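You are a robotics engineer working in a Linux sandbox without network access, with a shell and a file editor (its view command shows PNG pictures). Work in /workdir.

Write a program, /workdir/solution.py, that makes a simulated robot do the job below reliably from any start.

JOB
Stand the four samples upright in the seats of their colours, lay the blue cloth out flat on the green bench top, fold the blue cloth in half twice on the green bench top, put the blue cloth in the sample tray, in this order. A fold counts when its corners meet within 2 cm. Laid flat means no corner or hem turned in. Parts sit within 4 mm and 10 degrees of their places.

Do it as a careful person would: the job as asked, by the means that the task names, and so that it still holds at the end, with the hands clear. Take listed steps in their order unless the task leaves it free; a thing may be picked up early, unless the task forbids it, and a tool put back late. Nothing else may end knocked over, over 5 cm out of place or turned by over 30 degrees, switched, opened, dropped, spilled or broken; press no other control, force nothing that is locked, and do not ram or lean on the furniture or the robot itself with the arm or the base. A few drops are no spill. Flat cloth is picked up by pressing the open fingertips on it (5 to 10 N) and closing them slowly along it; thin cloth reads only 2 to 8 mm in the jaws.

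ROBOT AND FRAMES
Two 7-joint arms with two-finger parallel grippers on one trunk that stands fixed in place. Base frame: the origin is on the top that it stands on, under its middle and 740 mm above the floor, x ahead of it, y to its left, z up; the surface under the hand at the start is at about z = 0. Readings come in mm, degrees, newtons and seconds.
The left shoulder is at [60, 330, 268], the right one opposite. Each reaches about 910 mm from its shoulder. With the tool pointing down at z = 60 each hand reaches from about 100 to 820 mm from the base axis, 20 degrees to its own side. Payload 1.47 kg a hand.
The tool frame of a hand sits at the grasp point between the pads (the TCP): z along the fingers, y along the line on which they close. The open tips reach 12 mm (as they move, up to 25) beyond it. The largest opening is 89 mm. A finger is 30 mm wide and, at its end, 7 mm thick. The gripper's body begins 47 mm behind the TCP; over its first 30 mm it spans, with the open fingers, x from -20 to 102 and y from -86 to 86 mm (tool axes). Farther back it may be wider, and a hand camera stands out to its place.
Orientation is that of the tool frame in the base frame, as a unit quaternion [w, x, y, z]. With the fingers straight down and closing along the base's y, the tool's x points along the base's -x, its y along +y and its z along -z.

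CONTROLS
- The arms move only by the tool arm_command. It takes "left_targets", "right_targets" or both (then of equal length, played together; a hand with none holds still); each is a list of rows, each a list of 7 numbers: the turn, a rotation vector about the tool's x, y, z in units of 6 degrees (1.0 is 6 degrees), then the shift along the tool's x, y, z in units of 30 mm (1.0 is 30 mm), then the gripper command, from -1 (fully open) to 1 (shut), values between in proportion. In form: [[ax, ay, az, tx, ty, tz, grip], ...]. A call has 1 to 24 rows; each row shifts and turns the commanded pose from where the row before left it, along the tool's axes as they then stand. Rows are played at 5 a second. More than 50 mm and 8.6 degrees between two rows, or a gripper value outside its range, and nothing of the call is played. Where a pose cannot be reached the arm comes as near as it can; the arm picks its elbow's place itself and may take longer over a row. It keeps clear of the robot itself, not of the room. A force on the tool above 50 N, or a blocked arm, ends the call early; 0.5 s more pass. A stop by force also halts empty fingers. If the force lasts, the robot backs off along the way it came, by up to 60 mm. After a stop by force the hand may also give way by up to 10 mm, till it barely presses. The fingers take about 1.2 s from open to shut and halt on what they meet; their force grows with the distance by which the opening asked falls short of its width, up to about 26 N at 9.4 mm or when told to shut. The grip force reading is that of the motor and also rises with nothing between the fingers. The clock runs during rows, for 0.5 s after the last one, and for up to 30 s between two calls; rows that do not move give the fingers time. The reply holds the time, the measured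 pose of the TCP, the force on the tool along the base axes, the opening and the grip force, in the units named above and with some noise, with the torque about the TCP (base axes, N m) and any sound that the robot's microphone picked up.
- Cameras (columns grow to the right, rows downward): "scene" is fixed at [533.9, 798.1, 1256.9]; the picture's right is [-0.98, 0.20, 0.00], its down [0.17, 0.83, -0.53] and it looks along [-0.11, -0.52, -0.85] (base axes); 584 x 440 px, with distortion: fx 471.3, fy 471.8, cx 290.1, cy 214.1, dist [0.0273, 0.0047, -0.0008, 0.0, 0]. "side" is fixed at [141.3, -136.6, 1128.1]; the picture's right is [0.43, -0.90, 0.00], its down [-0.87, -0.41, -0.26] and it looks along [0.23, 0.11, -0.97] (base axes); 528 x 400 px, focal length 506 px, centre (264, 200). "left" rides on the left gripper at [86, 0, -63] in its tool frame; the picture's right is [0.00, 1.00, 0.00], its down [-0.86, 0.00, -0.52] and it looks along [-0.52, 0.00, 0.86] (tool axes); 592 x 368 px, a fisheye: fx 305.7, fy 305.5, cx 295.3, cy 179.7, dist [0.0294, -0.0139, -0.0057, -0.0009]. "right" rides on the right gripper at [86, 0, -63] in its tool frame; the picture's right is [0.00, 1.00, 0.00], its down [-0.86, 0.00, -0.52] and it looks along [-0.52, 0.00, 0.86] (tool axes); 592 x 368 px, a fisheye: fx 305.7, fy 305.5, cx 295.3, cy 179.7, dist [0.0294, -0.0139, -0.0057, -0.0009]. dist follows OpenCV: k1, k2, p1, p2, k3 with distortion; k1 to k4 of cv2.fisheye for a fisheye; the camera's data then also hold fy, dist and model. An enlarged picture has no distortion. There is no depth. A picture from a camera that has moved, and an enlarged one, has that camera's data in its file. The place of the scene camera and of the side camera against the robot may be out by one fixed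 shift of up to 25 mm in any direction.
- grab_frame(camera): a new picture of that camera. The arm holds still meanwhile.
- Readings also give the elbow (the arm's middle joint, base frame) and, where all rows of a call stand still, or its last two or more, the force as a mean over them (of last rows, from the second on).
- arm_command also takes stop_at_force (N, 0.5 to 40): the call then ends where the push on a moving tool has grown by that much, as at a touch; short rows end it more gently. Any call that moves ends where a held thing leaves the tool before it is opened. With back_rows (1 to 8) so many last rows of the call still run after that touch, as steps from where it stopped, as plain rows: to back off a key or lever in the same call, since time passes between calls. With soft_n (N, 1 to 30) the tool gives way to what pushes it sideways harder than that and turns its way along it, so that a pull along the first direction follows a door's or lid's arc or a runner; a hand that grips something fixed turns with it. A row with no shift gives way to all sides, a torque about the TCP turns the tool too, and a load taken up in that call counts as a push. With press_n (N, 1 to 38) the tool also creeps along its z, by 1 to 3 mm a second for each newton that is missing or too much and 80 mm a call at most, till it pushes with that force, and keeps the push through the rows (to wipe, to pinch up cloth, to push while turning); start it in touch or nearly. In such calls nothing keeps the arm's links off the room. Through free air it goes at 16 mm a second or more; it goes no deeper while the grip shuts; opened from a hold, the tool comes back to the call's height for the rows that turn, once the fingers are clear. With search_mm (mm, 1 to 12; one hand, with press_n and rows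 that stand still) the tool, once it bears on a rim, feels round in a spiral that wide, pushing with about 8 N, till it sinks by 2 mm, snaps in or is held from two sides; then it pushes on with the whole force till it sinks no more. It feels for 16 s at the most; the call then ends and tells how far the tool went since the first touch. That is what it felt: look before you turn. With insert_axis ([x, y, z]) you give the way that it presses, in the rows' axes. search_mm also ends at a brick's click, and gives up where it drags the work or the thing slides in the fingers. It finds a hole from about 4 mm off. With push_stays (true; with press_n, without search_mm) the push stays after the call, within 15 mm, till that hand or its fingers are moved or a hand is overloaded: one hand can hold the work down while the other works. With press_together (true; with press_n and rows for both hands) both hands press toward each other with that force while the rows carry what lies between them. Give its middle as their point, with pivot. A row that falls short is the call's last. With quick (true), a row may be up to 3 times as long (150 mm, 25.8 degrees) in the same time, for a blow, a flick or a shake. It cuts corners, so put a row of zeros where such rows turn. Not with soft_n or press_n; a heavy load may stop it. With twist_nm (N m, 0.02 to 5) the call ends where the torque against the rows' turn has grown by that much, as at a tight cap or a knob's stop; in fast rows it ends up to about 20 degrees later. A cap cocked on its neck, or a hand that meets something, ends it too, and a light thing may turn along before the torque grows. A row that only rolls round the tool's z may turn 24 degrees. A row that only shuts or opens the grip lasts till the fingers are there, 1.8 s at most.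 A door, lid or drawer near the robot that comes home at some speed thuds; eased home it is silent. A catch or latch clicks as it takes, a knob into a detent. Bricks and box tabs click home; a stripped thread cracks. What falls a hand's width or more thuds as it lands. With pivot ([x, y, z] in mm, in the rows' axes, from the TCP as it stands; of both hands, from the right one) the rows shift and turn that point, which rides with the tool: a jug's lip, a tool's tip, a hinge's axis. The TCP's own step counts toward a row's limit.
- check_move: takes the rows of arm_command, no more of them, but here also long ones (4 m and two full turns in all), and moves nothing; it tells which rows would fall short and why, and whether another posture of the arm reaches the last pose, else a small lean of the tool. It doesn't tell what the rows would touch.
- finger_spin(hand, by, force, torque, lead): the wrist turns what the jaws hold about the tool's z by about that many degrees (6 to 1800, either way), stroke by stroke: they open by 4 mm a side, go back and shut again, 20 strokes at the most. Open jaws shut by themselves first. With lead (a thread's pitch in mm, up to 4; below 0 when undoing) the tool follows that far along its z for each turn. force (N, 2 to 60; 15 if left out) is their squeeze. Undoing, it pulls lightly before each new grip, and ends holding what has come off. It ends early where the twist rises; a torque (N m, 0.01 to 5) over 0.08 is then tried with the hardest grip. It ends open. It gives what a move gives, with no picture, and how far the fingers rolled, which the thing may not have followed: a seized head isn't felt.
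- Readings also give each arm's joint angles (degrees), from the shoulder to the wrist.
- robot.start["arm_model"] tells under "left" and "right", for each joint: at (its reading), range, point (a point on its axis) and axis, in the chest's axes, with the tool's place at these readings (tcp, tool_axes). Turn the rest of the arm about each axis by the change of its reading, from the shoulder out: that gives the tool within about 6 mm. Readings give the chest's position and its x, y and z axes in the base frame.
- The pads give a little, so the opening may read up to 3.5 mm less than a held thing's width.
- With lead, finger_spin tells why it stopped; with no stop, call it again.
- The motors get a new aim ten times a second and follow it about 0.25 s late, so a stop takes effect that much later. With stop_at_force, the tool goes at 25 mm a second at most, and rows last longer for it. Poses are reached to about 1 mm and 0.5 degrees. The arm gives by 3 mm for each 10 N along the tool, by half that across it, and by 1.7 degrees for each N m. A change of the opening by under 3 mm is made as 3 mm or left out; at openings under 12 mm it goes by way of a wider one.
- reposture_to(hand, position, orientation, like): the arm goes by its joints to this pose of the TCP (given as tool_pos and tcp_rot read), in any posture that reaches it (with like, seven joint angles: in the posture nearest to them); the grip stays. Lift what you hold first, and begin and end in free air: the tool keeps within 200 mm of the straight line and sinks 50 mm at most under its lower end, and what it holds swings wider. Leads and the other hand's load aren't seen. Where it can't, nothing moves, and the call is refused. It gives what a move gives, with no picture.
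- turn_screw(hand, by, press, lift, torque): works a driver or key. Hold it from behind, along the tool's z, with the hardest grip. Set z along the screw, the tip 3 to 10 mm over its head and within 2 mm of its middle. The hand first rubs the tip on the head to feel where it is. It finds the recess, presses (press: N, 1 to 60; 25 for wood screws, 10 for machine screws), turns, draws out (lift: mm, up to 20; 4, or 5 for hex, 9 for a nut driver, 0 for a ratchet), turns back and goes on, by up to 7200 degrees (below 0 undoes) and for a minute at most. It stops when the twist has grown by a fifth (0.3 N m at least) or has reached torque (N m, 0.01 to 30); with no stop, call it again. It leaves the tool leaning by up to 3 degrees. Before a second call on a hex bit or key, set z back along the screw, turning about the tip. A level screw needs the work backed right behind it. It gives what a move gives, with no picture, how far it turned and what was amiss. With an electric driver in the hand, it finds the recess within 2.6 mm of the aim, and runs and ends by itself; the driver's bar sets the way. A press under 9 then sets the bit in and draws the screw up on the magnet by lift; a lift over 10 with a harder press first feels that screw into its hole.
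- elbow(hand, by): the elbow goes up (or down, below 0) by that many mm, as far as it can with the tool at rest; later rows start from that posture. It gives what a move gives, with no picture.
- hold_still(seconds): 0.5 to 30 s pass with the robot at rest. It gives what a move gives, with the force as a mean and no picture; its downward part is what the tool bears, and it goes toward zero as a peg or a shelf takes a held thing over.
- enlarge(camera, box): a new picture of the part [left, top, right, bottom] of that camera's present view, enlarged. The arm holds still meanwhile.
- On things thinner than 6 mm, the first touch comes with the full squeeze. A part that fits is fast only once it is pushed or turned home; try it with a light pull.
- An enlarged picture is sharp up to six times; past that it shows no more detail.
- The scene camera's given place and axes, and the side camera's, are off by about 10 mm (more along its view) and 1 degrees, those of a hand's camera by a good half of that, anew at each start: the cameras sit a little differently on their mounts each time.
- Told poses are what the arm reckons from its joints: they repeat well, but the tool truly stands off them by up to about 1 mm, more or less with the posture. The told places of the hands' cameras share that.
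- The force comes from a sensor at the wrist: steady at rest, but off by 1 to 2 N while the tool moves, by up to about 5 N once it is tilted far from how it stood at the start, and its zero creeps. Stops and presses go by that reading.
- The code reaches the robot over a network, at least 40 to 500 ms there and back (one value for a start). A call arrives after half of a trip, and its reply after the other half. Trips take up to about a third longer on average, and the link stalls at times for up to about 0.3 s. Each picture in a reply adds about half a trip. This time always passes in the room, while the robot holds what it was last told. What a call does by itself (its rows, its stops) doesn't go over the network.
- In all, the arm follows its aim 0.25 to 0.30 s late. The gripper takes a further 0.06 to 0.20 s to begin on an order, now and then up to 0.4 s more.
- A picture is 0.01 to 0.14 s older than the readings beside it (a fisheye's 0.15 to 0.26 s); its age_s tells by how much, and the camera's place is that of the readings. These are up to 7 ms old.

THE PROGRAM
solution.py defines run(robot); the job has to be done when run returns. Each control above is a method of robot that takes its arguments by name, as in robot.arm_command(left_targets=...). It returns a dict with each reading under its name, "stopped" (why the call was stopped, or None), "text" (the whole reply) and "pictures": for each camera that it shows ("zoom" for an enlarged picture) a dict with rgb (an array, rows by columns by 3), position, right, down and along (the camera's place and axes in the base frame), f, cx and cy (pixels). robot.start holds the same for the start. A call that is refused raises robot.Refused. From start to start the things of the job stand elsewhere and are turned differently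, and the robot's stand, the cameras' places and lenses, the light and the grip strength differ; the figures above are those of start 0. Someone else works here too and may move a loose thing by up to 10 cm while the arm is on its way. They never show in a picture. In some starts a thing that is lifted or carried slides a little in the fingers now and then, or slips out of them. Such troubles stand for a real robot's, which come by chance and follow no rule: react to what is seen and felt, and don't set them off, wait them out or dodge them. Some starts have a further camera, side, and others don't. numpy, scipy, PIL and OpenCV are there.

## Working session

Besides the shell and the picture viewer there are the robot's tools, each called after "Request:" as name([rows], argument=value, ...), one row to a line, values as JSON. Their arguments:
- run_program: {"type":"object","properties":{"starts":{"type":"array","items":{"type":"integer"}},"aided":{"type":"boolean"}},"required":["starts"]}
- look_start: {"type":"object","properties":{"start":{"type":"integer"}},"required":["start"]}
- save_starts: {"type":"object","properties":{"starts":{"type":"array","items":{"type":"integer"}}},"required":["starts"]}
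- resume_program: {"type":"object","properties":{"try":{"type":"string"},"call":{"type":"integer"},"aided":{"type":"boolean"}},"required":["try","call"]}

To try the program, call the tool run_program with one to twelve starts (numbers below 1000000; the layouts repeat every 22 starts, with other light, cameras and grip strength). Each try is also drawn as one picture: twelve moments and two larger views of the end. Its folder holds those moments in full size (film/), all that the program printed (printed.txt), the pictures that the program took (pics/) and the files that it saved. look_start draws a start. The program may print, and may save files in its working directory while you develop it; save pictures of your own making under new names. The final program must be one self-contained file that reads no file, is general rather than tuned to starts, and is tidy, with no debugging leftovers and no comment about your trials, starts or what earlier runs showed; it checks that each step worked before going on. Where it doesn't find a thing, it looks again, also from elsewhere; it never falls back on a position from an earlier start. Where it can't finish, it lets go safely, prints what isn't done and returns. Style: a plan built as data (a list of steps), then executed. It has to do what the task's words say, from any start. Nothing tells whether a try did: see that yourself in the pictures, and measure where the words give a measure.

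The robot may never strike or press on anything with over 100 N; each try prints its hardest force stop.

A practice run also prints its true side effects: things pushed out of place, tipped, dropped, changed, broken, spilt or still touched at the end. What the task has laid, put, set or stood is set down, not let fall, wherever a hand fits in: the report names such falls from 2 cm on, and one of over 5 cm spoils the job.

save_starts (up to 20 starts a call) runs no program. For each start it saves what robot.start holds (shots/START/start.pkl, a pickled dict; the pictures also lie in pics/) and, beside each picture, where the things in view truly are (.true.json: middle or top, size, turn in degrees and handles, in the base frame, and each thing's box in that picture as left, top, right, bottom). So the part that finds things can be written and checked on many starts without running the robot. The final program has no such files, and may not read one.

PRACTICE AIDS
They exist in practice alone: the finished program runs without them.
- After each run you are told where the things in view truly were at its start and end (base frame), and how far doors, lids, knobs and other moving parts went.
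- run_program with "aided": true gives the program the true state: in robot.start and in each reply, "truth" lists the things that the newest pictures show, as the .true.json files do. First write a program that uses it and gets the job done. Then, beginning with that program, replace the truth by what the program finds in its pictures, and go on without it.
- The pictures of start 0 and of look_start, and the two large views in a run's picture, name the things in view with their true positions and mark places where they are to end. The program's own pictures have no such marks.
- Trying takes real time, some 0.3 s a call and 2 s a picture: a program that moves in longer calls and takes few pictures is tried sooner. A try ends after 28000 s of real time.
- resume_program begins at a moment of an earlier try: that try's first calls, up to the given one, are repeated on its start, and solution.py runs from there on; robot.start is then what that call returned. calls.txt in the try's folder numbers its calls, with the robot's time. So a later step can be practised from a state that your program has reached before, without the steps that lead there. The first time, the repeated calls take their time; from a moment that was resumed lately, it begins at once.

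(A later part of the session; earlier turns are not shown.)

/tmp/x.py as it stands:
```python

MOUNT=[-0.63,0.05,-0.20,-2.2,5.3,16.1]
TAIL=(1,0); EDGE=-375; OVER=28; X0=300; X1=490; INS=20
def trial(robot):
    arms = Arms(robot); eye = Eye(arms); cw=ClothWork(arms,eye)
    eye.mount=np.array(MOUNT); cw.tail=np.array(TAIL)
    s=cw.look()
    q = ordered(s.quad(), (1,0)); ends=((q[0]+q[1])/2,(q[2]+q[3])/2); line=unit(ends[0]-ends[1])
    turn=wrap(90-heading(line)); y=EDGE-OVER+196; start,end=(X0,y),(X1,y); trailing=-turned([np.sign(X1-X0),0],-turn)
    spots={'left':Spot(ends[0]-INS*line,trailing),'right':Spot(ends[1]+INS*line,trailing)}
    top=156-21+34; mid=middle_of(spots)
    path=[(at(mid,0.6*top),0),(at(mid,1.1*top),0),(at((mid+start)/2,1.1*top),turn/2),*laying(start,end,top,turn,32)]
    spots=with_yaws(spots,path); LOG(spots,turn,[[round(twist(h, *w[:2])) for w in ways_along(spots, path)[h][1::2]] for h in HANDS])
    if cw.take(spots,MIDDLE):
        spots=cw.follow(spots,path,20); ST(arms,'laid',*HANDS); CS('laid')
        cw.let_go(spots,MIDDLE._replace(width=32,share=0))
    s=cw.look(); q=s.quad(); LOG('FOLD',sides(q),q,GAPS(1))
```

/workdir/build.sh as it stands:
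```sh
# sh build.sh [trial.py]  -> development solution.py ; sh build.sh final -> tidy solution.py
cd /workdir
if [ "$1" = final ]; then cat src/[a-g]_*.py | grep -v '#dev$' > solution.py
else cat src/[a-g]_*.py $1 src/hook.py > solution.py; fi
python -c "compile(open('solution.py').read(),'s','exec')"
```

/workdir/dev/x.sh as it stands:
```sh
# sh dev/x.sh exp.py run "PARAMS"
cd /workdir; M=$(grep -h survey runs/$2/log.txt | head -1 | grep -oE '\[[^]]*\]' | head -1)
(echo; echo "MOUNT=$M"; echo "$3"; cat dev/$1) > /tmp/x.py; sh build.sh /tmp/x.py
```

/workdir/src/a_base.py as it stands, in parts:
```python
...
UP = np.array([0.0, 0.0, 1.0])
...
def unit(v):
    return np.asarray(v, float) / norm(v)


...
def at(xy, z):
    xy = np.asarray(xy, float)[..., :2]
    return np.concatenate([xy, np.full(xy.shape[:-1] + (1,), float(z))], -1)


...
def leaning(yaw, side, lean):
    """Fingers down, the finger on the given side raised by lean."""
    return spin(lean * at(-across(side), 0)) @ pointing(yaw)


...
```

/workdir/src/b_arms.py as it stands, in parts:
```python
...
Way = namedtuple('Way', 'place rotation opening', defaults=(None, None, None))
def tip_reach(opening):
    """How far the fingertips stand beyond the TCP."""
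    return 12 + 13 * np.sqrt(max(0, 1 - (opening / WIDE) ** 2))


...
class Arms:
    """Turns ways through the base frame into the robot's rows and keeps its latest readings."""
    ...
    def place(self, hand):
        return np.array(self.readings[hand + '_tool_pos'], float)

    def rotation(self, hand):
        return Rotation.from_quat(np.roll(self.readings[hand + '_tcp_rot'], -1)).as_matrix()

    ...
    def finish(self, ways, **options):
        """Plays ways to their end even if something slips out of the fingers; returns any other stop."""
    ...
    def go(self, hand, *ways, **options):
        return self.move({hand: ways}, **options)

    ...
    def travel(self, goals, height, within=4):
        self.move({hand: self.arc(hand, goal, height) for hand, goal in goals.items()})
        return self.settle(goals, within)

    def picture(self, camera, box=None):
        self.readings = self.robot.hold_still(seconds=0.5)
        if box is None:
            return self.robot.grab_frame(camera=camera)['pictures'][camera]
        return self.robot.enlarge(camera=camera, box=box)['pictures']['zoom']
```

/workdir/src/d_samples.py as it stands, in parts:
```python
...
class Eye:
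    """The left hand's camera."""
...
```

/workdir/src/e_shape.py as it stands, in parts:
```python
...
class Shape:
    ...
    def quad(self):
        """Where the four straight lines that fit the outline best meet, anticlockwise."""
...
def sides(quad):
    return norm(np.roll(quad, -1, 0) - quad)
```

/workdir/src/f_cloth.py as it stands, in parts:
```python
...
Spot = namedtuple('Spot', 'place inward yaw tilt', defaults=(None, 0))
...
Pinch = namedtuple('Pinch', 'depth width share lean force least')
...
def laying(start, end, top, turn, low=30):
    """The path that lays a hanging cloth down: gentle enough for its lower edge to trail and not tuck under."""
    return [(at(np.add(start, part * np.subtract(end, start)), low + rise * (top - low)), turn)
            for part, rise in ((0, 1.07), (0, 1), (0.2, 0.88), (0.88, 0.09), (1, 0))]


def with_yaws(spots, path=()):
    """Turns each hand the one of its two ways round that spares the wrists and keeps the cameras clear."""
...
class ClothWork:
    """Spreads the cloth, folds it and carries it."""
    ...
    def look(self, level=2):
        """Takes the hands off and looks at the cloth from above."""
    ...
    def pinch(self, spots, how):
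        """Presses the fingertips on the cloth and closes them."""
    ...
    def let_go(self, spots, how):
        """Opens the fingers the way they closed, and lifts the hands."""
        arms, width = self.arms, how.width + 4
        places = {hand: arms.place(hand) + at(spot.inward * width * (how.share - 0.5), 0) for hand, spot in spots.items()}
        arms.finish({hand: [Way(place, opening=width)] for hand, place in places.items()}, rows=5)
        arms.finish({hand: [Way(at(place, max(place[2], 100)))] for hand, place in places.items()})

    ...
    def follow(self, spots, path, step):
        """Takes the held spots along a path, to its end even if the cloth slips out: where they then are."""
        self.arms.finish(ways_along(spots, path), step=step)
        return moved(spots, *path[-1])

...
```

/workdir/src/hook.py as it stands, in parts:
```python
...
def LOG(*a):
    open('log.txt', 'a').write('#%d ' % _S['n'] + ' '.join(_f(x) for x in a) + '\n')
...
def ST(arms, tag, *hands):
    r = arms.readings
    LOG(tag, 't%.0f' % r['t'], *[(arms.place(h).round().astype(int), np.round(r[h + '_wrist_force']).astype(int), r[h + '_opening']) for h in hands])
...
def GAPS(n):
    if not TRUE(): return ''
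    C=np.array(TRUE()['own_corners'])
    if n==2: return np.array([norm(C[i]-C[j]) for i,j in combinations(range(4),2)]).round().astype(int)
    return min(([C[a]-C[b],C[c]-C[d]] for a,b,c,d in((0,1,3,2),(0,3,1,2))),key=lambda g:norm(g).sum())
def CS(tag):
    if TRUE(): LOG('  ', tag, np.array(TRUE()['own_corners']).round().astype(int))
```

View /workdir/start0/pics/000_scene.png

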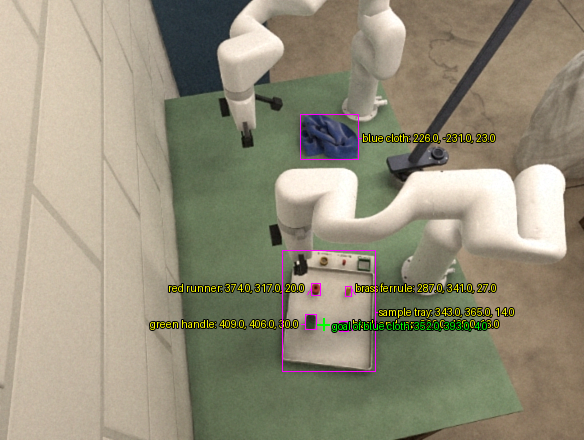

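```bash
cd /workdir && cat > dev/e46.py <<'EOF'
def tipway(p, lean, opening, side=0, yaw=180):
    """the -y finger's inner tip edge at p (side=-1: middle)"""
    R=leaning(yaw,np.array([0,1.]),lean); c=np.array([0,np.cos(np.radians(lean)),np.sin(np.radians(lean))])
    return Way(np.array(p,float)-R[:,2]*tip_reach(opening)+c*opening*(0.5+side),R,opening)
def peek(cw,tag):
    CS(tag); ST(cw.arms,tag,'right')
    if PEEK: cw.arms.picture('left')
def trial(robot):
    arms = Arms(robot); eye = Eye(arms); cw=ClothWork(arms,eye)
    eye.mount=np.array(MOUNT)
    x=XG; yend=-401; yfar=-10
    arms.travel({'right':tipway([x,yend-14,70],TH,55)},150)
    LOG(np.round(arms.readings['right_joint angles']))
    arms.go('right',tipway([x,yend-14,-24],TH,55),step=25)
    arms.go('right',tipway([x,EDGE-5,-24],TH,55),tipway([x,EDGE-5,2],TH,55),step=8)
    peek(cw,'under')
    arms.go('right',*[tipway([x,EDGE-5,2],TH,o) for o in (45,35,25,15,5,0,0,0)])
    peek(cw,'closed')
    d=EDGE-5-yend+1; yh=(yend+yfar)/2; r=yh-(EDGE-5); 
    y1=yfar-d+OVERSHOOT
    def P(a):
        t=np.radians(a); f=a/180
        return [x, (EDGE-5+y1)/2-(y1-EDGE+5)/2*np.cos(t), 2+(ZEND-2)*f+HH*np.sin(t)]
    W=lambda a: tipway(P(a),np.interp(a,(0,30,90,150,180),(TH,TH,0,-PH,-PH)),0)
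    arms.finish({'right':[W(a) for a in range(10,91,10)]},step=20)
    peek(cw,'top')
    arms.finish({'right':[W(a) for a in range(100,161,10)]},step=20)
    peek(cw,'160')
    arms.finish({'right':[W(a) for a in range(170,181,10)]},step=20)
    peek(cw,'laid')
    R=arms.rotation('right')
    arms.finish({'right':[tipway(P(180),-PH,14,-1)]},rows=4)
    arms.finish({'right':[Way(arms.place('right')-40*R[:,2]),Way(arms.place('right')-40*R[:,2]+80*UP)]},step=10)
    CS('off')
    s=cw.look(); q=s.quad(); LOG('FOLD',sides(q),q,GAPS(2))
EOF
sh dev/x.sh e46.py 042_start3 "EDGE=-375;XG=420;TH=60;PH=40;HH=165;ZEND=16;OVERSHOOT=0;PEEK=1"
```

```text
(no output)
```

Request:
resume_program(try="078_start3", call=134, aided=true)

```text
start 3: the program ran to its end; ended at 322 s after 25 calls; force stops 0; side effects: none; picture: runs/079_start3/film.png
truly, at the start (base frame, mm): green handle middle [58.0, 554.0, 30.0], turned -161.0 degrees; red runner middle [31.0, 646.0, 20.0], turned -161.0 degrees; brass ferrule middle [114.0, 680.0, 27.0], turned -161.0 degrees; black end cap middle [141.0, 589.0, 16.0], turned -161.0 degrees; blue cloth middle [171.0, -41.0, 23.0], its own corners [[192.0, -47.0, 9.0], [187.0, -146.0, 29.0], [211.0, -95.0, 53.0], [71.0, 73.0, 2.0]], 23% lying open; green bench top top [295.0, 245.0, 0.0], turned -90.0 degrees; sample tray top [95.0, 599.0, 4.0], turned -161.0 degrees; sample tray middle [85.0, 627.0, 14.0], turned -161.0 degrees
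truly, at the end (base frame, mm): green handle middle [58.0, 554.0, 30.0], turned -161.0 degrees; red runner middle [31.0, 646.0, 20.0], turned -161.0 degrees; brass ferrule middle [114.0, 680.0, 27.0], turned -161.0 degrees; black end cap middle [141.0, 589.0, 16.0], turned -161.0 degrees; blue cloth middle [425.0, -94.0, 4.0], its own corners [[359.0, -10.0, 1.0], [349.0, -14.0, 1.0], [369.0, 21.0, 1.0], [359.0, 4.0, 1.0]], 26% lying open; green bench top top [295.0, 245.0, 0.0], turned -90.0 degrees; sample tray top [95.0, 599.0, 4.0], turned -161.0 degrees
```

```bash
cd /workdir && cat $(ls -d runs/* | tail -1)/log.txt; cat dev/all.py; python dev/all.py 1 300 "[0,1,2,3,4,6]"
```

```text
#1 [-26.0,23.0,-15.0,121,45.0,89.0,-66.0]
#3    under [[360,-6,1],[350,-14,1],[347,-403,7],[356,-400,5]]
#3 under t288 ([419,-385,36],[-1,0,1],54.7)
#6    closed [[359,-6,1],[349,-14,1],[348,-403,11],[356,-400,9]]
#6 closed t292 ([420,-402,17],[-2,2,8],2.0)
#9    top [[359,-10,1],[349,-18,1],[348,-200,191],[357,-203,189]]
#9 top t297 ([422,-204,195],[0,0,-1],2.0)
#12    160 [[359,-10,1],[349,-18,1],[356,-6,70],[364,-15,73]]
#12 160 t302 ([419,-27,91],[0,0,-4],2.0)
#15    laid [[359,-10,1],[350,-14,1],[380,16,4],[360,-11,25]]
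#15 laid t305 ([420,-16,35],[0,0,-4],2.0)
#19    off [[359,-10,1],[349,-14,1],[369,21,1],[359,4,1]]
#25 look 0.27 (((359,-10,1),(349,-14,1),(369,21,1),(359,4,1)),0.26,27.0)
#25 FOLD [159,194,160,211] [[348,-194],[507,-194],[507,-0.32],[348,16.3]] [11,33,14,40,21,20]
#25 END real 228
# montage of all pictures of a run: python dev/all.py run height [skip list]
import cv2,glob,numpy as np,sys
runs=sorted(glob.glob('/workdir/runs/*'))[-int(sys.argv[1]):]; H=int(sys.argv[2]); pick=eval(sys.argv[3]) if len(sys.argv)>3 else None
ims=[]
for r in runs:
    fs=sorted(glob.glob(r+'/p[0-9]*.jpg'))
    if pick: fs=[fs[k] for k in pick if -len(fs)<=k<len(fs)]
    for f in fs:
        i=cv2.imread(f); i=cv2.resize(i,(int(i.shape[1]*H/i.shape[0]),H),interpolation=cv2.INTER_AREA)
        cv2.putText(i,r[-10:-7]+':'+f[-7:-4],(3,13),0,0.45,(0,255,255),1); ims.append(i)
W=1300; rows=[];r=[];w=0
for i in ims:
    if w+i.shape[1]>W: rows.append(r);r=[];w=0
    r.append(i);w+=i.shape[1]
rows.append(r)
cv2.imwrite('/workdir/v/m.png',np.vstack([np.pad(np.hstack(r),((0,0),(0,W-sum(i.shape[1] for i in r)),(0,0))) for r in rows]))
```

View /workdir/v/m.png

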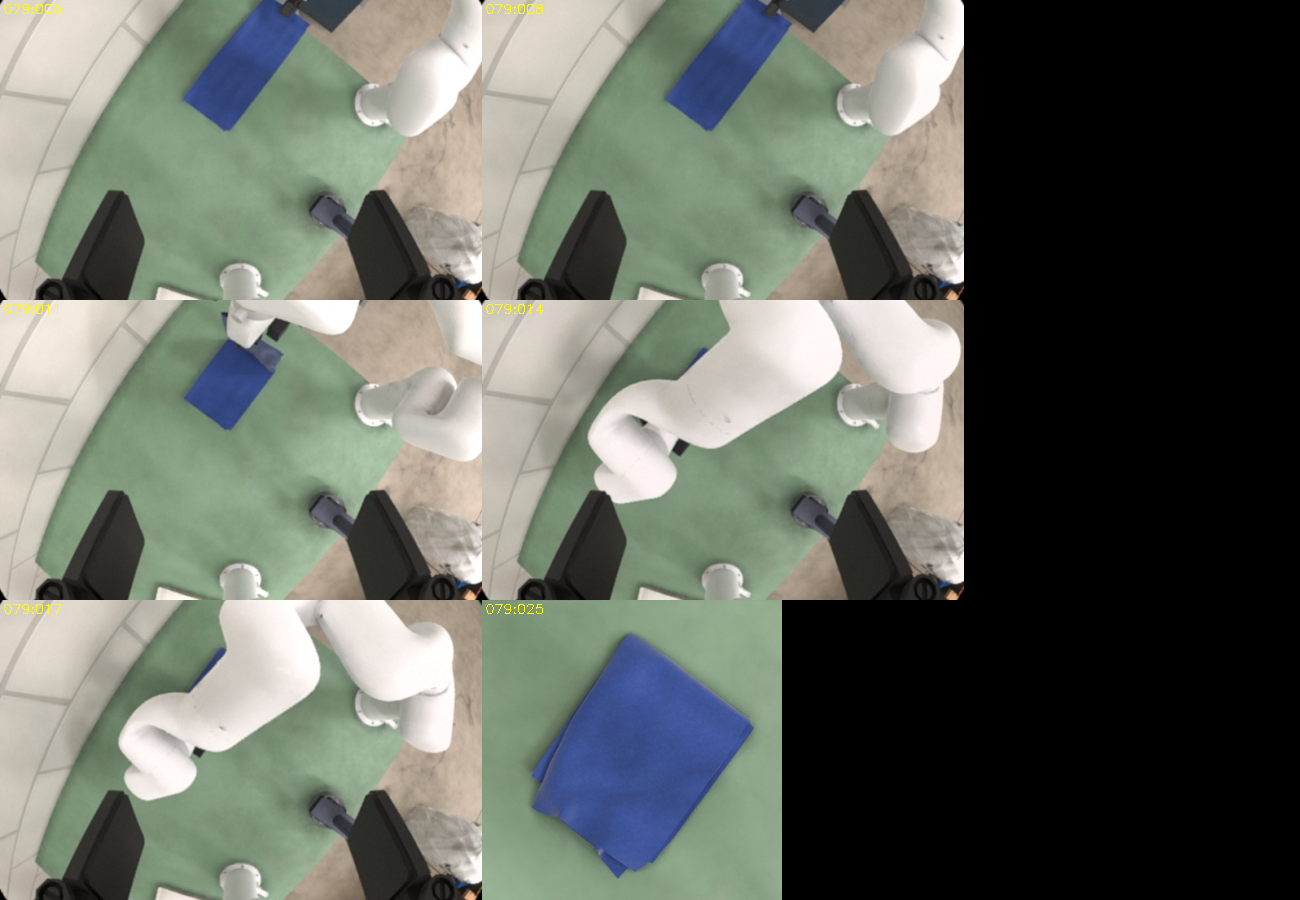

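```bash
cd /workdir && sh dev/x.sh e46.py 042_start3 "EDGE=-375;XG=392;TH=60;PH=40;HH=160;ZEND=16;OVERSHOOT=-12;PEEK=0"
```

```text
(no output)
```

Request:
resume_program(try="078_start3", call=134, aided=true)

```text
start 3: the program ran to its end; ended at 314 s after 15 calls; force stops 0; side effects: none; picture: runs/080_start3/film.png
truly, at the start (base frame, mm): green handle middle [58.0, 554.0, 30.0], turned -161.0 degrees; red runner middle [31.0, 646.0, 20.0], turned -161.0 degrees; brass ferrule middle [114.0, 680.0, 27.0], turned -161.0 degrees; black end cap middle [141.0, 589.0, 16.0], turned -161.0 degrees; blue cloth middle [171.0, -41.0, 23.0], its own corners [[192.0, -47.0, 9.0], [187.0, -146.0, 29.0], [211.0, -95.0, 53.0], [71.0, 73.0, 2.0]], 23% lying open; green bench top top [295.0, 245.0, 0.0], turned -90.0 degrees; sample tray top [95.0, 599.0, 4.0], turned -161.0 degrees; sample tray middle [85.0, 627.0, 14.0], turned -161.0 degrees
truly, at the end (base frame, mm): green handle middle [58.0, 554.0, 30.0], turned -161.0 degrees; red runner middle [31.0, 646.0, 20.0], turned -161.0 degrees; brass ferrule middle [114.0, 680.0, 27.0], turned -161.0 degrees; black end cap middle [141.0, 589.0, 16.0], turned -161.0 degrees; blue cloth middle [421.0, -105.0, 5.0], its own corners [[359.0, -11.0, 1.0], [350.0, -15.0, 1.0], [347.0, -6.0, 1.0], [352.0, -12.0, 3.0]], 26% lying open; green bench top top [295.0, 245.0, 0.0], turned -90.0 degrees; sample tray top [95.0, 599.0, 4.0], turned -161.0 degrees
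```

```bash
cd /workdir && sh dev/x.sh e46.py 042_start3 "EDGE=-375;XG=420;TH=60;PH=58;HH=160;ZEND=22;OVERSHOOT=-12;PEEK=0"
```

```text
(no output)
```

Request:
resume_program(try="078_start3", call=134, aided=true)

```text
start 3: the program ran to its end; ended at 314 s after 15 calls; force stops 0; side effects: none; picture: runs/081_start3/film.png
truly, at the start (base frame, mm): green handle middle [58.0, 554.0, 30.0], turned -161.0 degrees; red runner middle [31.0, 646.0, 20.0], turned -161.0 degrees; brass ferrule middle [114.0, 680.0, 27.0], turned -161.0 degrees; black end cap middle [141.0, 589.0, 16.0], turned -161.0 degrees; blue cloth middle [171.0, -41.0, 23.0], its own corners [[192.0, -47.0, 9.0], [187.0, -146.0, 29.0], [211.0, -95.0, 53.0], [71.0, 73.0, 2.0]], 23% lying open; green bench top top [295.0, 245.0, 0.0], turned -90.0 degrees; sample tray top [95.0, 599.0, 4.0], turned -161.0 degrees; sample tray middle [85.0, 627.0, 14.0], turned -161.0 degrees
truly, at the end (base frame, mm): green handle middle [58.0, 554.0, 30.0], turned -161.0 degrees; red runner middle [31.0, 646.0, 20.0], turned -161.0 degrees; brass ferrule middle [114.0, 680.0, 27.0], turned -161.0 degrees; black end cap middle [141.0, 589.0, 16.0], turned -161.0 degrees; blue cloth middle [427.0, -105.0, 7.0], its own corners [[358.0, -10.0, 1.0], [349.0, -17.0, 1.0], [381.0, 3.0, 7.0], [368.0, -24.0, 11.0]], 25% lying open; green bench top top [295.0, 245.0, 0.0], turned -90.0 degrees; sample tray top [95.0, 599.0, 4.0], turned -161.0 degrees
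```

```bash
cd /workdir && sh dev/x.sh e46.py 042_start3 "EDGE=-375;XG=402;TH=60;PH=58;HH=160;ZEND=22;OVERSHOOT=-12;PEEK=0"
```

```text
(no output)
```

Request:
resume_program(try="078_start3", call=134, aided=true)

```text
start 3: the program ran to its end; ended at 314 s after 15 calls; force stops 0; side effects: none; picture: runs/082_start3/film.png
truly, at the start (base frame, mm): green handle middle [58.0, 554.0, 30.0], turned -161.0 degrees; red runner middle [31.0, 646.0, 20.0], turned -161.0 degrees; brass ferrule middle [114.0, 680.0, 27.0], turned -161.0 degrees; black end cap middle [141.0, 589.0, 16.0], turned -161.0 degrees; blue cloth middle [171.0, -41.0, 23.0], its own corners [[192.0, -47.0, 9.0], [187.0, -146.0, 29.0], [211.0, -95.0, 53.0], [71.0, 73.0, 2.0]], 23% lying open; green bench top top [295.0, 245.0, 0.0], turned -90.0 degrees; sample tray top [95.0, 599.0, 4.0], turned -161.0 degrees; sample tray middle [85.0, 627.0, 14.0], turned -161.0 degrees
truly, at the end (base frame, mm): green handle middle [58.0, 554.0, 30.0], turned -161.0 degrees; red runner middle [31.0, 646.0, 20.0], turned -161.0 degrees; brass ferrule middle [114.0, 680.0, 27.0], turned -161.0 degrees; black end cap middle [141.0, 589.0, 16.0], turned -161.0 degrees; blue cloth middle [426.0, -103.0, 7.0], its own corners [[359.0, -10.0, 1.0], [349.0, -14.0, 1.0], [371.0, 4.0, 1.0], [373.0, -3.0, 4.0]], 25% lying open; green bench top top [295.0, 245.0, 0.0], turned -90.0 degrees; sample tray top [95.0, 599.0, 4.0], turned -161.0 degrees
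```

```bash
cd /workdir && for r in $(ls -d runs/* | tail -3); do echo $r; grep -vE 'under|closed|look' $r/log.txt; done; python dev/all.py 3 420 "[-1]"
```

```text
runs/080_start3
#1 [-26.0,20.0,-17.0,126,44.0,89.0,-68.0]
#5    top [[359,-10,1],[349,-18,1],[349,-207,189],[357,-211,188]]
#5 top t295 ([394,-211,190],[0,0,-1],2.0)
#6    160 [[359,-10,1],[350,-18,1],[349,-34,83],[356,-40,88]]
#6 160 t298 ([392,-38,88],[1,0,-4],2.0)
#7    laid [[359,-12,1],[349,-20,1],[347,-26,33],[355,-29,35]]
#7 laid t300 ([391,-28,35],[1,0,-4],2.0)
#9    off [[359,-11,1],[350,-15,1],[347,-6,1],[352,-12,3]]
#15 FOLD [199,161,192,161] [[345,-7.9],[345,-206],[506,-207],[506,-14.3]] [10,13,7,9,4,8]
#15 END real 76
runs/081_start3
#1 [-26.0,23.0,-15.0,121,46.0,89.0,-66.0]
#5    top [[358,-10,1],[349,-18,1],[349,-220,188],[358,-220,187]]
#5 top t295 ([422,-212,192],[0,0,-1],2.0)
#6    160 [[358,-10,1],[349,-18,1],[365,-14,56],[363,-27,69]]
#6 160 t299 ([420,-33,87],[1,0,-5],2.0)
#7    laid [[358,-10,1],[349,-16,1],[381,4,6],[365,-36,14]]
#7 laid t300 ([420,-23,35],[1,1,-5],2.0)
#9    off [[358,-10,1],[349,-17,1],[381,3,7],[368,-24,11]]
#15 FOLD [160,199,158,184] [[346,-197],[506,-213],[506,-13.3],[347,-13.0]] [11,27,20,38,23,30]
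#15 END real 69
runs/082_start3
#1 [-25.0,21.0,-16.0,124,45.0,89.0,-67.0]
#5    top [[359,-10,1],[349,-17,1],[348,-206,191],[356,-210,189]]
#5 top t295 ([403,-210,192],[0,0,-1],2.0)
#6    160 [[359,-10,1],[349,-18,1],[356,-21,71],[357,-33,83]]
#6 160 t299 ([402,-33,89],[1,0,-5],2.0)
#7    laid [[359,-10,1],[349,-15,1],[361,-8,22],[357,-25,30]]
#7 laid t300 ([402,-24,35],[1,0,-5],2.0)
#9    off [[359,-10,1],[349,-14,1],[371,4,1],[373,-3,4]]
#15 FOLD [160,196,157,198] [[346,-196],[506,-211],[504,-14.9],[348,1.29]] [11,18,16,28,27,8]
#15 END real 57
```

View /workdir/v/m.png

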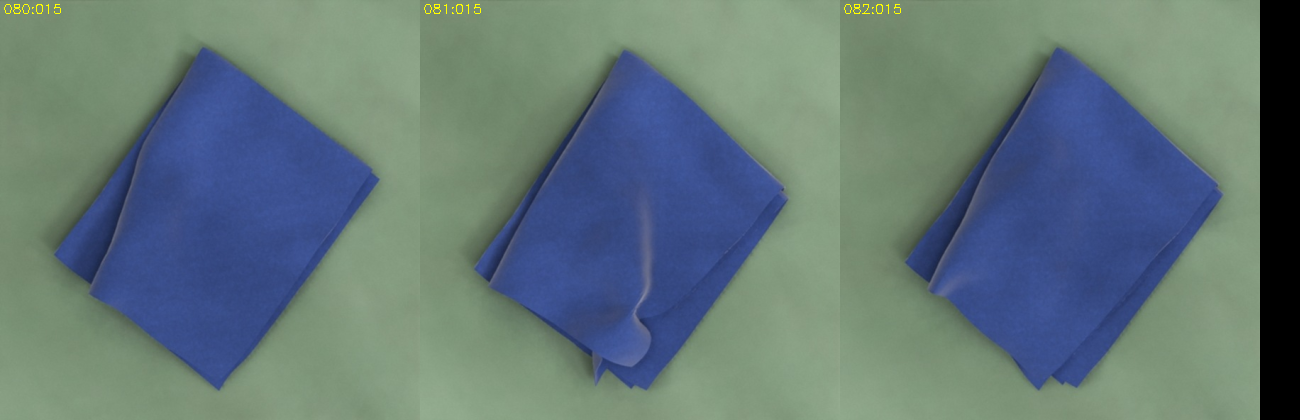

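```bash
cd /workdir && python - <<'EOF'
s=open('dev/e46.py').read()
s=s.replace("""        return [x, (EDGE-5+y1)/2-(y1-EDGE+5)/2*np.cos(t), 2+(ZEND-2)*f+HH*np.sin(t)]""","""        dx=DX*np.interp(a,PROF[0],PROF[1]); k=np.sqrt(1-(dx/175)**2*KK)
        return [x+dx, (EDGE-5+y1)/2-k*(y1-EDGE+5)/2*np.cos(t), 2+(ZEND-2)*f+k*HH*np.sin(t)]""")
s=s.replace("CS(tag); ST(cw.arms,tag,'right')","CS(tag)")
open('dev/e46.py','w').write(s)
EOF
sh dev/x.sh e46.py 042_start3 "EDGE=-375;XG=390;TH=60;PH=40;HH=160;ZEND=16;OVERSHOOT=-12;PEEK=0;DX=45;KK=1;PROF=((0,60,120,150,180),(0,0,1,1,0))"
```

```text
(no output)
```

Request:
resume_program(try="078_start3", call=134, aided=true)

```text
start 3: the program ran to its end; ended at 315 s after 15 calls; force stops 0; side effects: none; picture: runs/083_start3/film.png
truly, at the start (base frame, mm): green handle middle [58.0, 554.0, 30.0], turned -161.0 degrees; red runner middle [31.0, 646.0, 20.0], turned -161.0 degrees; brass ferrule middle [114.0, 680.0, 27.0], turned -161.0 degrees; black end cap middle [141.0, 589.0, 16.0], turned -161.0 degrees; blue cloth middle [171.0, -41.0, 23.0], its own corners [[192.0, -47.0, 9.0], [187.0, -146.0, 29.0], [211.0, -95.0, 53.0], [71.0, 73.0, 2.0]], 23% lying open; green bench top top [295.0, 245.0, 0.0], turned -90.0 degrees; sample tray top [95.0, 599.0, 4.0], turned -161.0 degrees; sample tray middle [85.0, 627.0, 14.0], turned -161.0 degrees
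truly, at the end (base frame, mm): green handle middle [58.0, 554.0, 30.0], turned -161.0 degrees; red runner middle [31.0, 646.0, 20.0], turned -161.0 degrees; brass ferrule middle [114.0, 680.0, 27.0], turned -161.0 degrees; black end cap middle [141.0, 589.0, 16.0], turned -161.0 degrees; blue cloth middle [427.0, -103.0, 6.0], its own corners [[360.0, -10.0, 1.0], [350.0, -14.0, 1.0], [341.0, -27.0, 3.0], [353.0, -24.0, 5.0]], 24% lying open; green bench top top [295.0, 245.0, 0.0], turned -90.0 degrees; sample tray top [95.0, 599.0, 4.0], turned -161.0 degrees
```

```bash
cd /workdir && sh dev/x.sh e46.py 042_start3 "EDGE=-375;XG=386;TH=60;PH=40;HH=160;ZEND=16;OVERSHOOT=-12;PEEK=0;DX=70;KK=1.5;PROF=((0,60,120,140,180),(0,0,1,1,0))"
```

```text
(no output)
```

Request:
resume_program(try="078_start3", call=134, aided=true)

```text
start 3: the program ran to its end; ended at 316 s after 15 calls; force stops 0; side effects: none; picture: runs/084_start3/film.png
truly, at the start (base frame, mm): green handle middle [58.0, 554.0, 30.0], turned -161.0 degrees; red runner middle [31.0, 646.0, 20.0], turned -161.0 degrees; brass ferrule middle [114.0, 680.0, 27.0], turned -161.0 degrees; black end cap middle [141.0, 589.0, 16.0], turned -161.0 degrees; blue cloth middle [171.0, -41.0, 23.0], its own corners [[192.0, -47.0, 9.0], [187.0, -146.0, 29.0], [211.0, -95.0, 53.0], [71.0, 73.0, 2.0]], 23% lying open; green bench top top [295.0, 245.0, 0.0], turned -90.0 degrees; sample tray top [95.0, 599.0, 4.0], turned -161.0 degrees; sample tray middle [85.0, 627.0, 14.0], turned -161.0 degrees
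truly, at the end (base frame, mm): green handle middle [58.0, 554.0, 30.0], turned -161.0 degrees; red runner middle [31.0, 646.0, 20.0], turned -161.0 degrees; brass ferrule middle [114.0, 680.0, 27.0], turned -161.0 degrees; black end cap middle [141.0, 589.0, 16.0], turned -161.0 degrees; blue cloth middle [427.0, -107.0, 6.0], its own corners [[360.0, -9.0, 1.0], [350.0, -14.0, 1.0], [346.0, -20.0, 5.0], [355.0, -21.0, 6.0]], 25% lying open; green bench top top [295.0, 245.0, 0.0], turned -90.0 degrees; sample tray top [95.0, 599.0, 4.0], turned -161.0 degrees
```

```bash
cd /workdir && for r in $(ls -d runs/* | tail -2); do echo $r; grep -vE 'under|closed|look' $r/log.txt; done; python dev/all.py 2 420 "[-1]"
```

```text
runs/083_start3
#1 [-25.0,20.0,-18.0,126,44.0,89.0,-69.0]
#5    top [[360,-10,1],[350,-18,1],[373,-205,188],[380,-210,186]]
#6    160 [[360,-10,1],[350,-18,1],[377,-38,83],[385,-42,86]]
#7    laid [[359,-10,1],[350,-15,1],[350,-20,28],[356,-28,35]]
#9    off [[360,-10,1],[350,-14,1],[341,-27,3],[353,-24,5]]
#15 FOLD [176,167,195,157] [[349,-15.5],[345,-192],[511,-207],[506,-11.9]] [11,26,16,16,11,13]
#15 END real 58
runs/084_start3
#1 [-25.0,20.0,-18.0,127,44.0,89.0,-69.0]
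#5    top [[360,-9,1],[350,-17,1],[384,-207,183],[391,-210,181]]
#6    160 [[359,-9,1],[350,-18,1],[384,-38,81],[390,-45,87]]
#7    laid [[360,-9,1],[350,-17,1],[347,-25,30],[356,-29,34]]
#9    off [[360,-9,1],[350,-14,1],[346,-20,5],[355,-21,6]]
#15 FOLD [164,197,157,194] [[346,-206],[510,-212],[505,-15.4],[349,-12.1]] [11,18,14,8,10,9]
#15 END real 63
```

View /workdir/v/m.png

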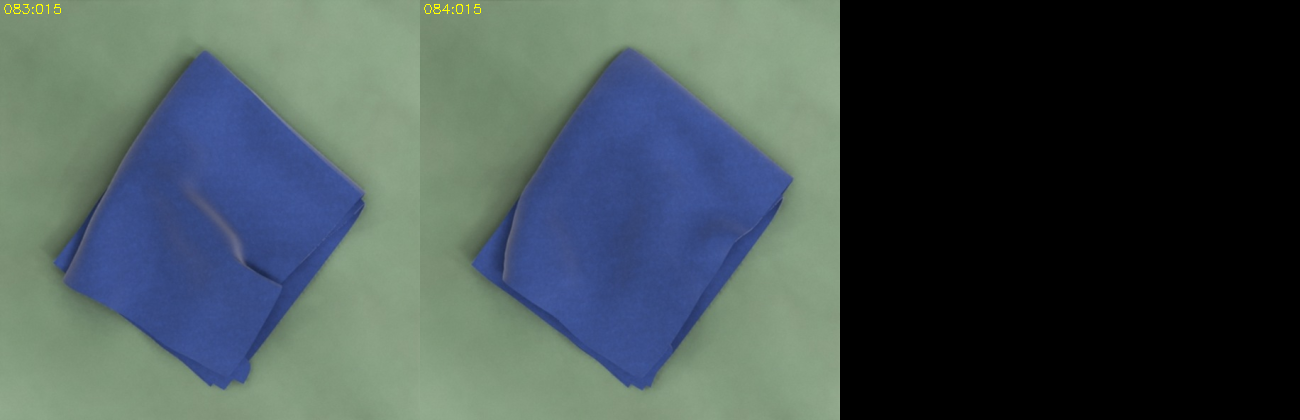

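```bash
cd /workdir && python - <<'EOF'
s=open('dev/e46.py').read()
a=s.index("    def P(a):"); b=s.index("    arms.finish({'right':[W(a) for a in range(10,91,10)]}")
s=s[:a]+'''    def P(a):
        t=np.radians(a); f=a/180; p=1 if a<=90 else PW
        dx=DX*np.interp(a,PROF[0],PROF[1]); c=np.sign(np.cos(t))*abs(np.cos(t))**p
        return [x+dx, (EDGE-5+y1)/2-(y1-EDGE+5)/2*c, 2+(ZEND-2)*f+HH*abs(np.sin(t))**p]
    W=lambda a: tipway(P(a),np.interp(a,(0,30,90,A0,A1,180),(TH,TH,0,0,-PH,-PH)),0)
'''+s[b:]
s=s.replace("range(100,161,10)","range(100,151,10)").replace("'160'","'150'").replace("range(170,181,10)","range(160,181,10)")
open('dev/e47.py','w').write(s)
EOF
sh dev/x.sh e47.py 042_start3 "EDGE=-375;XG=400;TH=60;PH=40;HH=160;ZEND=16;OVERSHOOT=-8;PEEK=0;DX=0;PW=1.6;A0=135;A1=170;PROF=((0,60,120,150,180),(0,0,1,1,0))"
```

```text
(no output)
```

Request:
resume_program(try="078_start3", call=134, aided=true)

```text
start 3: the program ran to its end; ended at 315 s after 15 calls; force stops 0; side effects: none; picture: runs/085_start3/film.png
truly, at the start (base frame, mm): green handle middle [58.0, 554.0, 30.0], turned -161.0 degrees; red runner middle [31.0, 646.0, 20.0], turned -161.0 degrees; brass ferrule middle [114.0, 680.0, 27.0], turned -161.0 degrees; black end cap middle [141.0, 589.0, 16.0], turned -161.0 degrees; blue cloth middle [171.0, -41.0, 23.0], its own corners [[192.0, -47.0, 9.0], [187.0, -146.0, 29.0], [211.0, -95.0, 53.0], [71.0, 73.0, 2.0]], 23% lying open; green bench top top [295.0, 245.0, 0.0], turned -90.0 degrees; sample tray top [95.0, 599.0, 4.0], turned -161.0 degrees; sample tray middle [85.0, 627.0, 14.0], turned -161.0 degrees
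truly, at the end (base frame, mm): green handle middle [58.0, 554.0, 30.0], turned -161.0 degrees; red runner middle [31.0, 646.0, 20.0], turned -161.0 degrees; brass ferrule middle [114.0, 680.0, 27.0], turned -161.0 degrees; black end cap middle [141.0, 589.0, 16.0], turned -161.0 degrees; blue cloth middle [424.0, -108.0, 4.0], its own corners [[360.0, -9.0, 1.0], [350.0, -12.0, 1.0], [346.0, -14.0, 3.0], [354.0, -19.0, 4.0]], 25% lying open; green bench top top [295.0, 245.0, 0.0], turned -90.0 degrees; sample tray top [95.0, 599.0, 4.0], turned -161.0 degrees
```

```bash
cd /workdir && sh dev/x.sh e47.py 042_start3 "EDGE=-375;XG=415;TH=60;PH=20;HH=160;ZEND=16;OVERSHOOT=-8;PEEK=0;DX=0;PW=1.9;A0=150;A1=179;PROF=((0,60,120,150,180),(0,0,1,1,0))"
```

```text
(no output)
```

Request:
resume_program(try="078_start3", call=134, aided=true)

```text
start 3: the program ran to its end; ended at 315 s after 15 calls; force stops 0; side effects: none; picture: runs/086_start3/film.png
truly, at the start (base frame, mm): green handle middle [58.0, 554.0, 30.0], turned -161.0 degrees; red runner middle [31.0, 646.0, 20.0], turned -161.0 degrees; brass ferrule middle [114.0, 680.0, 27.0], turned -161.0 degrees; black end cap middle [141.0, 589.0, 16.0], turned -161.0 degrees; blue cloth middle [171.0, -41.0, 23.0], its own corners [[192.0, -47.0, 9.0], [187.0, -146.0, 29.0], [211.0, -95.0, 53.0], [71.0, 73.0, 2.0]], 23% lying open; green bench top top [295.0, 245.0, 0.0], turned -90.0 degrees; sample tray top [95.0, 599.0, 4.0], turned -161.0 degrees; sample tray middle [85.0, 627.0, 14.0], turned -161.0 degrees
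truly, at the end (base frame, mm): green handle middle [58.0, 554.0, 30.0], turned -161.0 degrees; red runner middle [31.0, 646.0, 20.0], turned -161.0 degrees; brass ferrule middle [114.0, 680.0, 27.0], turned -161.0 degrees; black end cap middle [141.0, 589.0, 16.0], turned -161.0 degrees; blue cloth middle [425.0, -106.0, 4.0], its own corners [[359.0, -9.0, 1.0], [350.0, -12.0, 1.0], [346.0, -12.0, 1.0], [353.0, -17.0, 3.0]], 25% lying open; green bench top top [295.0, 245.0, 0.0], turned -90.0 degrees; sample tray top [95.0, 599.0, 4.0], turned -161.0 degrees
```

```bash
cd /workdir && for r in $(ls -d runs/* | tail -2); do echo $r; grep -vE 'under|closed|look' $r/log.txt; done; python dev/all.py 2 420 "[-1]"
```

```text
runs/085_start3
#1 [-26.0,21.0,-17.0,124,44.0,89.0,-68.0]
#5    top [[360,-9,1],[350,-16,1],[348,-205,187],[357,-209,184]]
#6    150 [[360,-9,1],[350,-16,1],[347,-62,85],[355,-68,85]]
#7    laid [[360,-9,1],[350,-17,1],[347,-21,28],[355,-25,31]]
#9    off [[360,-9,1],[350,-12,1],[346,-14,3],[354,-19,4]]
#15 FOLD [159,197,159,194] [[346,-207],[505,-210],[508,-13.0],[348,-13.0]] [10,15,12,5,9,9]
#15 END real 66
runs/086_start3
#1 [-26.0,23.0,-15.0,122,45.0,89.0,-67.0]
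#5    top [[359,-9,1],[349,-17,1],[347,-206,185],[356,-209,182]]
#6    150 [[359,-9,1],[349,-17,1],[346,-78,79],[354,-82,77]]
#7    laid [[359,-9,1],[350,-17,1],[346,-26,33],[355,-30,33]]
#9    off [[359,-9,1],[350,-12,1],[346,-12,1],[353,-17,3]]
#15 FOLD [160,198,162,195] [[346,-206],[506,-209],[509,-11.5],[346,-11.5]] [9,13,10,4,6,9]
#15 END real 63
```

View /workdir/v/m.png

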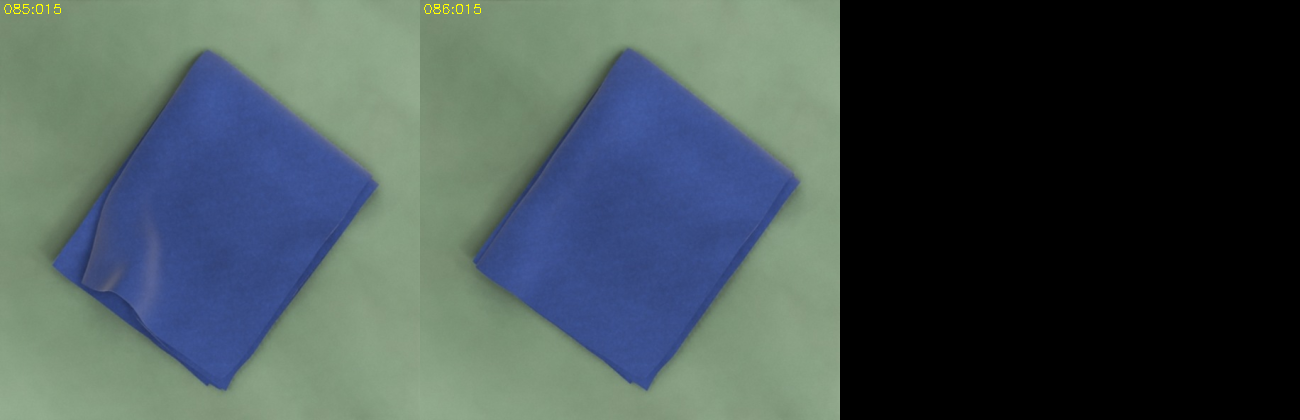

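```bash
cd /workdir && grep -n "def carry" -A40 dev/f_cloth_old.txt | head -70; cat > dev/e48.py <<'EOF'
def trial(robot):
    arms = Arms(robot); eye = Eye(arms); cw=ClothWork(arms,eye)
    eye.mount=np.array(MOUNT)
    place=np.array(PLACE,float); inward=unit(INWARD)
    for rep in range(REPS):
        how=Pinch(*HOW)
        spot=Spot(place+how.depth*inward,inward)
        ext=HANG
        top=ext-how.depth/2+25
        end=place+[0,0]; start=place+inward*(ext-12)
        path=[(at(spot.place+inward*0.3*ext,0.55*top),0),(at(start,1.1*top),0)]
        spots=with_yaws({'left':spot},path)
        cw.pinch(spots,how); CS('pinched')
        spots=cw.follow(spots,path,20); CS('hanging'); ST(arms,'hang','left')
        spots=cw.follow(spots,laying(start,end+inward*18,top,0,32),20); CS('laid')
        cw.let_go(spots,how._replace(width=28,share=0))
        s=cw.look(); q=s.quad(); LOG('CARRY',sides(q),q,GAPS(2))
EOF
sh dev/x.sh e48.py 042_start3 "PLACE=(420,-10);INWARD=(0,-1);HOW=(50,60,0,(5,8),9,4);HANG=197;REPS=1"
```

```text
324:    def carry(self, tray):
325-        """Hangs the folded cloth from its four corners and lays it on the tray's floor."""
326-        arms = self.arms
327-        first, corner, *_ = ordered(self.shape.quad(), (-1, 0))
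328-        along = unit(corner - first)
329-        spot = Spot(corner - 25 * along + FOUR_HEMS.depth * across(along), across(along))
330-        middle = self.shape.quad().mean(0)
331-
332-        def placing(yaw):
333-            turn = yaw + 90 - heading(spot.inward)
334-            return tray.origin + turned(spot.place - middle, turn), toward(yaw + 90), turn
335-
336-        def awkward(yaw):
337-            end, back, _ = placing(yaw)
338-            return reach_lack('left', end) + reach_lack('left', end + 150 * back) / 2 + 10 * (yaw != tray.yaw)
339-
340-        end, back, turn = placing(min((tray.yaw, tray.yaw + 180), key=awkward))
341-        swing = heading(end - SHOULDER['left']) - heading(spot.place - SHOULDER['left'])
342-        turn = swing + wrap(turn - swing)
343-        spot = with_yaws({'left': spot}, {'left': [end, end + 150 * back]}, turn)['left']
344-        if not self.take({'left': spot}, FOUR_HEMS):
345-            return False
346-        self.follow({'left': [Way(at(spot.place + 52 * spot.inward, 130), pointing(spot.yaw)),
347-                              Way(at(spot.place + 138 * spot.inward, 240)), Way(at(spot.place + 138 * spot.inward, 290))]}, 20)
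348-        ST(arms, 'hangs', 'left')  #dev
349-        self.follow({'left': arms.arc('left', Way(at(end + 160 * back, 290), pointing(spot.yaw + turn)), 290)}, 25)
350-        held = self.follow({'left': [Way(at(end + run * back, FLOOR + z))
351-                                     for run, z in ((160, 225), (138, 172), (43, 86), (0, 34))]}, 15)
352-        ST(arms, 'in tray', 'left')  #dev
353-        self.let_go({'left': back}, FOUR_HEMS.width - 2)
354-        return held
```

Request:
resume_program(try="086_start3", call=149, aided=true)

```text
start 3: the program ran to its end; ended at 341 s after 14 calls; force stops 0; side effects: none; picture: runs/087_start3/film.png
truly, at the start (base frame, mm): green handle middle [58.0, 554.0, 30.0], turned -161.0 degrees; red runner middle [31.0, 646.0, 20.0], turned -161.0 degrees; brass ferrule middle [114.0, 680.0, 27.0], turned -161.0 degrees; black end cap middle [141.0, 589.0, 16.0], turned -161.0 degrees; blue cloth middle [171.0, -41.0, 23.0], its own corners [[192.0, -47.0, 9.0], [187.0, -146.0, 29.0], [211.0, -95.0, 53.0], [71.0, 73.0, 2.0]], 23% lying open; green bench top top [295.0, 245.0, 0.0], turned -90.0 degrees; sample tray top [95.0, 599.0, 4.0], turned -161.0 degrees; sample tray middle [85.0, 627.0, 14.0], turned -161.0 degrees
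truly, at the end (base frame, mm): green handle middle [58.0, 554.0, 30.0], turned -161.0 degrees; red runner middle [31.0, 646.0, 20.0], turned -161.0 degrees; brass ferrule middle [114.0, 680.0, 27.0], turned -161.0 degrees; black end cap middle [141.0, 589.0, 16.0], turned -161.0 degrees; blue cloth middle [424.0, -88.0, 5.0], its own corners [[359.0, 0.0, 1.0], [349.0, -4.0, 1.0], [346.0, -1.0, 2.0], [351.0, -4.0, 7.0]], 25% lying open; green bench top top [295.0, 245.0, 0.0], turned -90.0 degrees; sample tray top [95.0, 599.0, 4.0], turned -161.0 degrees
```

```bash
cd /workdir && sh dev/x.sh e48.py 042_start3 "PLACE=(425,-208);INWARD=(0,1);HOW=(50,60,0,(5,8),9,4);HANG=197;REPS=1"
```

```text
(no output)
```

Request:
resume_program(try="086_start3", call=149, aided=true)

```text
start 3: the program ran to its end; ended at 343 s after 14 calls; force stops 0; side effects: none; picture: runs/088_start3/film.png
truly, at the start (base frame, mm): green handle middle [58.0, 554.0, 30.0], turned -161.0 degrees; red runner middle [31.0, 646.0, 20.0], turned -161.0 degrees; brass ferrule middle [114.0, 680.0, 27.0], turned -161.0 degrees; black end cap middle [141.0, 589.0, 16.0], turned -161.0 degrees; blue cloth middle [171.0, -41.0, 23.0], its own corners [[192.0, -47.0, 9.0], [187.0, -146.0, 29.0], [211.0, -95.0, 53.0], [71.0, 73.0, 2.0]], 23% lying open; green bench top top [295.0, 245.0, 0.0], turned -90.0 degrees; sample tray top [95.0, 599.0, 4.0], turned -161.0 degrees; sample tray middle [85.0, 627.0, 14.0], turned -161.0 degrees
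truly, at the end (base frame, mm): green handle middle [58.0, 554.0, 30.0], turned -161.0 degrees; red runner middle [31.0, 646.0, 20.0], turned -161.0 degrees; brass ferrule middle [114.0, 680.0, 27.0], turned -161.0 degrees; black end cap middle [141.0, 589.0, 16.0], turned -161.0 degrees; blue cloth middle [422.0, -124.0, 11.0], its own corners [[378.0, -85.0, 1.0], [361.0, -45.0, 1.0], [347.0, -32.0, 11.0], [365.0, -31.0, 17.0]], 21% lying open; green bench top top [295.0, 245.0, 0.0], turned -90.0 degrees; sample tray top [95.0, 599.0, 4.0], turned -161.0 degrees
```

```bash
cd /workdir && sh dev/x.sh e48.py 042_start3 "PLACE=(507,-110);INWARD=(-1,0);HOW=(50,60,0,(5,8),9,4);HANG=157;REPS=1"
```

```text
(no output)
```

Request:
resume_program(try="086_start3", call=149, aided=true)

```text
start 3: the program ran to its end; ended at 342 s after 14 calls; force stops 0; side effects: none; picture: runs/089_start3/film.png
truly, at the start (base frame, mm): green handle middle [58.0, 554.0, 30.0], turned -161.0 degrees; red runner middle [31.0, 646.0, 20.0], turned -161.0 degrees; brass ferrule middle [114.0, 680.0, 27.0], turned -161.0 degrees; black end cap middle [141.0, 589.0, 16.0], turned -161.0 degrees; blue cloth middle [171.0, -41.0, 23.0], its own corners [[192.0, -47.0, 9.0], [187.0, -146.0, 29.0], [211.0, -95.0, 53.0], [71.0, 73.0, 2.0]], 23% lying open; green bench top top [295.0, 245.0, 0.0], turned -90.0 degrees; sample tray top [95.0, 599.0, 4.0], turned -161.0 degrees; sample tray middle [85.0, 627.0, 14.0], turned -161.0 degrees
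truly, at the end (base frame, mm): green handle middle [58.0, 554.0, 30.0], turned -161.0 degrees; red runner middle [31.0, 646.0, 20.0], turned -161.0 degrees; brass ferrule middle [114.0, 680.0, 27.0], turned -161.0 degrees; black end cap middle [141.0, 589.0, 16.0], turned -161.0 degrees; blue cloth middle [446.0, -109.0, 11.0], its own corners [[422.0, -42.0, 1.0], [400.0, -37.0, 1.0], [394.0, -36.0, 1.0], [399.0, -38.0, 2.0]], 20% lying open; green bench top top [295.0, 245.0, 0.0], turned -90.0 degrees; sample tray top [95.0, 599.0, 4.0], turned -161.0 degrees
```

```bash
cd /workdir && for r in $(ls -d runs/* | tail -3); do echo $r; grep -vE 'under|closed|look' $r/log.txt; done; python dev/all.py 3 420 "[-1]"
```

```text
runs/087_start3
#5 pinched t324 ([420,-57,26],[0,2,5],8.5)
#5    pinched [[367,-37,5],[354,-41,15],[349,-40,18],[355,-46,19]]
#6    hanging [[360,-179,185],[352,-181,192],[348,-179,201],[355,-185,203]]
#6 hang t327 ([421,-195,213],[0,0,-1],7.9)
#7    laid [[367,-6,4],[351,-18,8],[346,-14,18],[353,-19,23]]
#14 CARRY [163,196,162,173] [[345,-180],[507,-195],[507,1.70],[345,-6.2]] [11,13,11,4,6,8]
#14 END real 106
runs/088_start3
#5 pinched t326 ([426,-160,26],[1,-1,8],2.9)
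#5    pinched [[352,-2,1],[343,-5,1],[338,-8,1],[345,-16,3]]
#6    hanging [[378,-51,6],[380,-47,9],[353,-25,23],[371,-14,28]]
#6 hang t329 ([424,-22,212],[0,0,0],2.9)
#7    laid [[378,-85,1],[361,-45,1],[348,-33,12],[366,-32,17]]
#14 CARRY [174,143,176,149] [[346,-30.6],[354,-204],[497,-216],[494,-40.1]] [43,62,58,22,22,19]
#14 END real 67
runs/089_start3
#5 pinched t326 ([461,-110,26],[3,0,8],10.1)
#5    pinched [[344,-8,1],[335,-11,1],[331,-11,1],[339,-18,3]]
#6    hanging [[393,-39,1],[376,-35,1],[364,-39,2],[371,-50,22]]
#6 hang t328 ([359,-109,168],[0,0,0],3.6)
#7    laid [[421,-42,1],[399,-37,1],[393,-37,1],[399,-38,2]]
#14 CARRY [165,160,162,133] [[373,-26.2],[370,-191],[530,-181],[507,-20.2]] [23,29,23,6,2,5]
#14 END real 64
```

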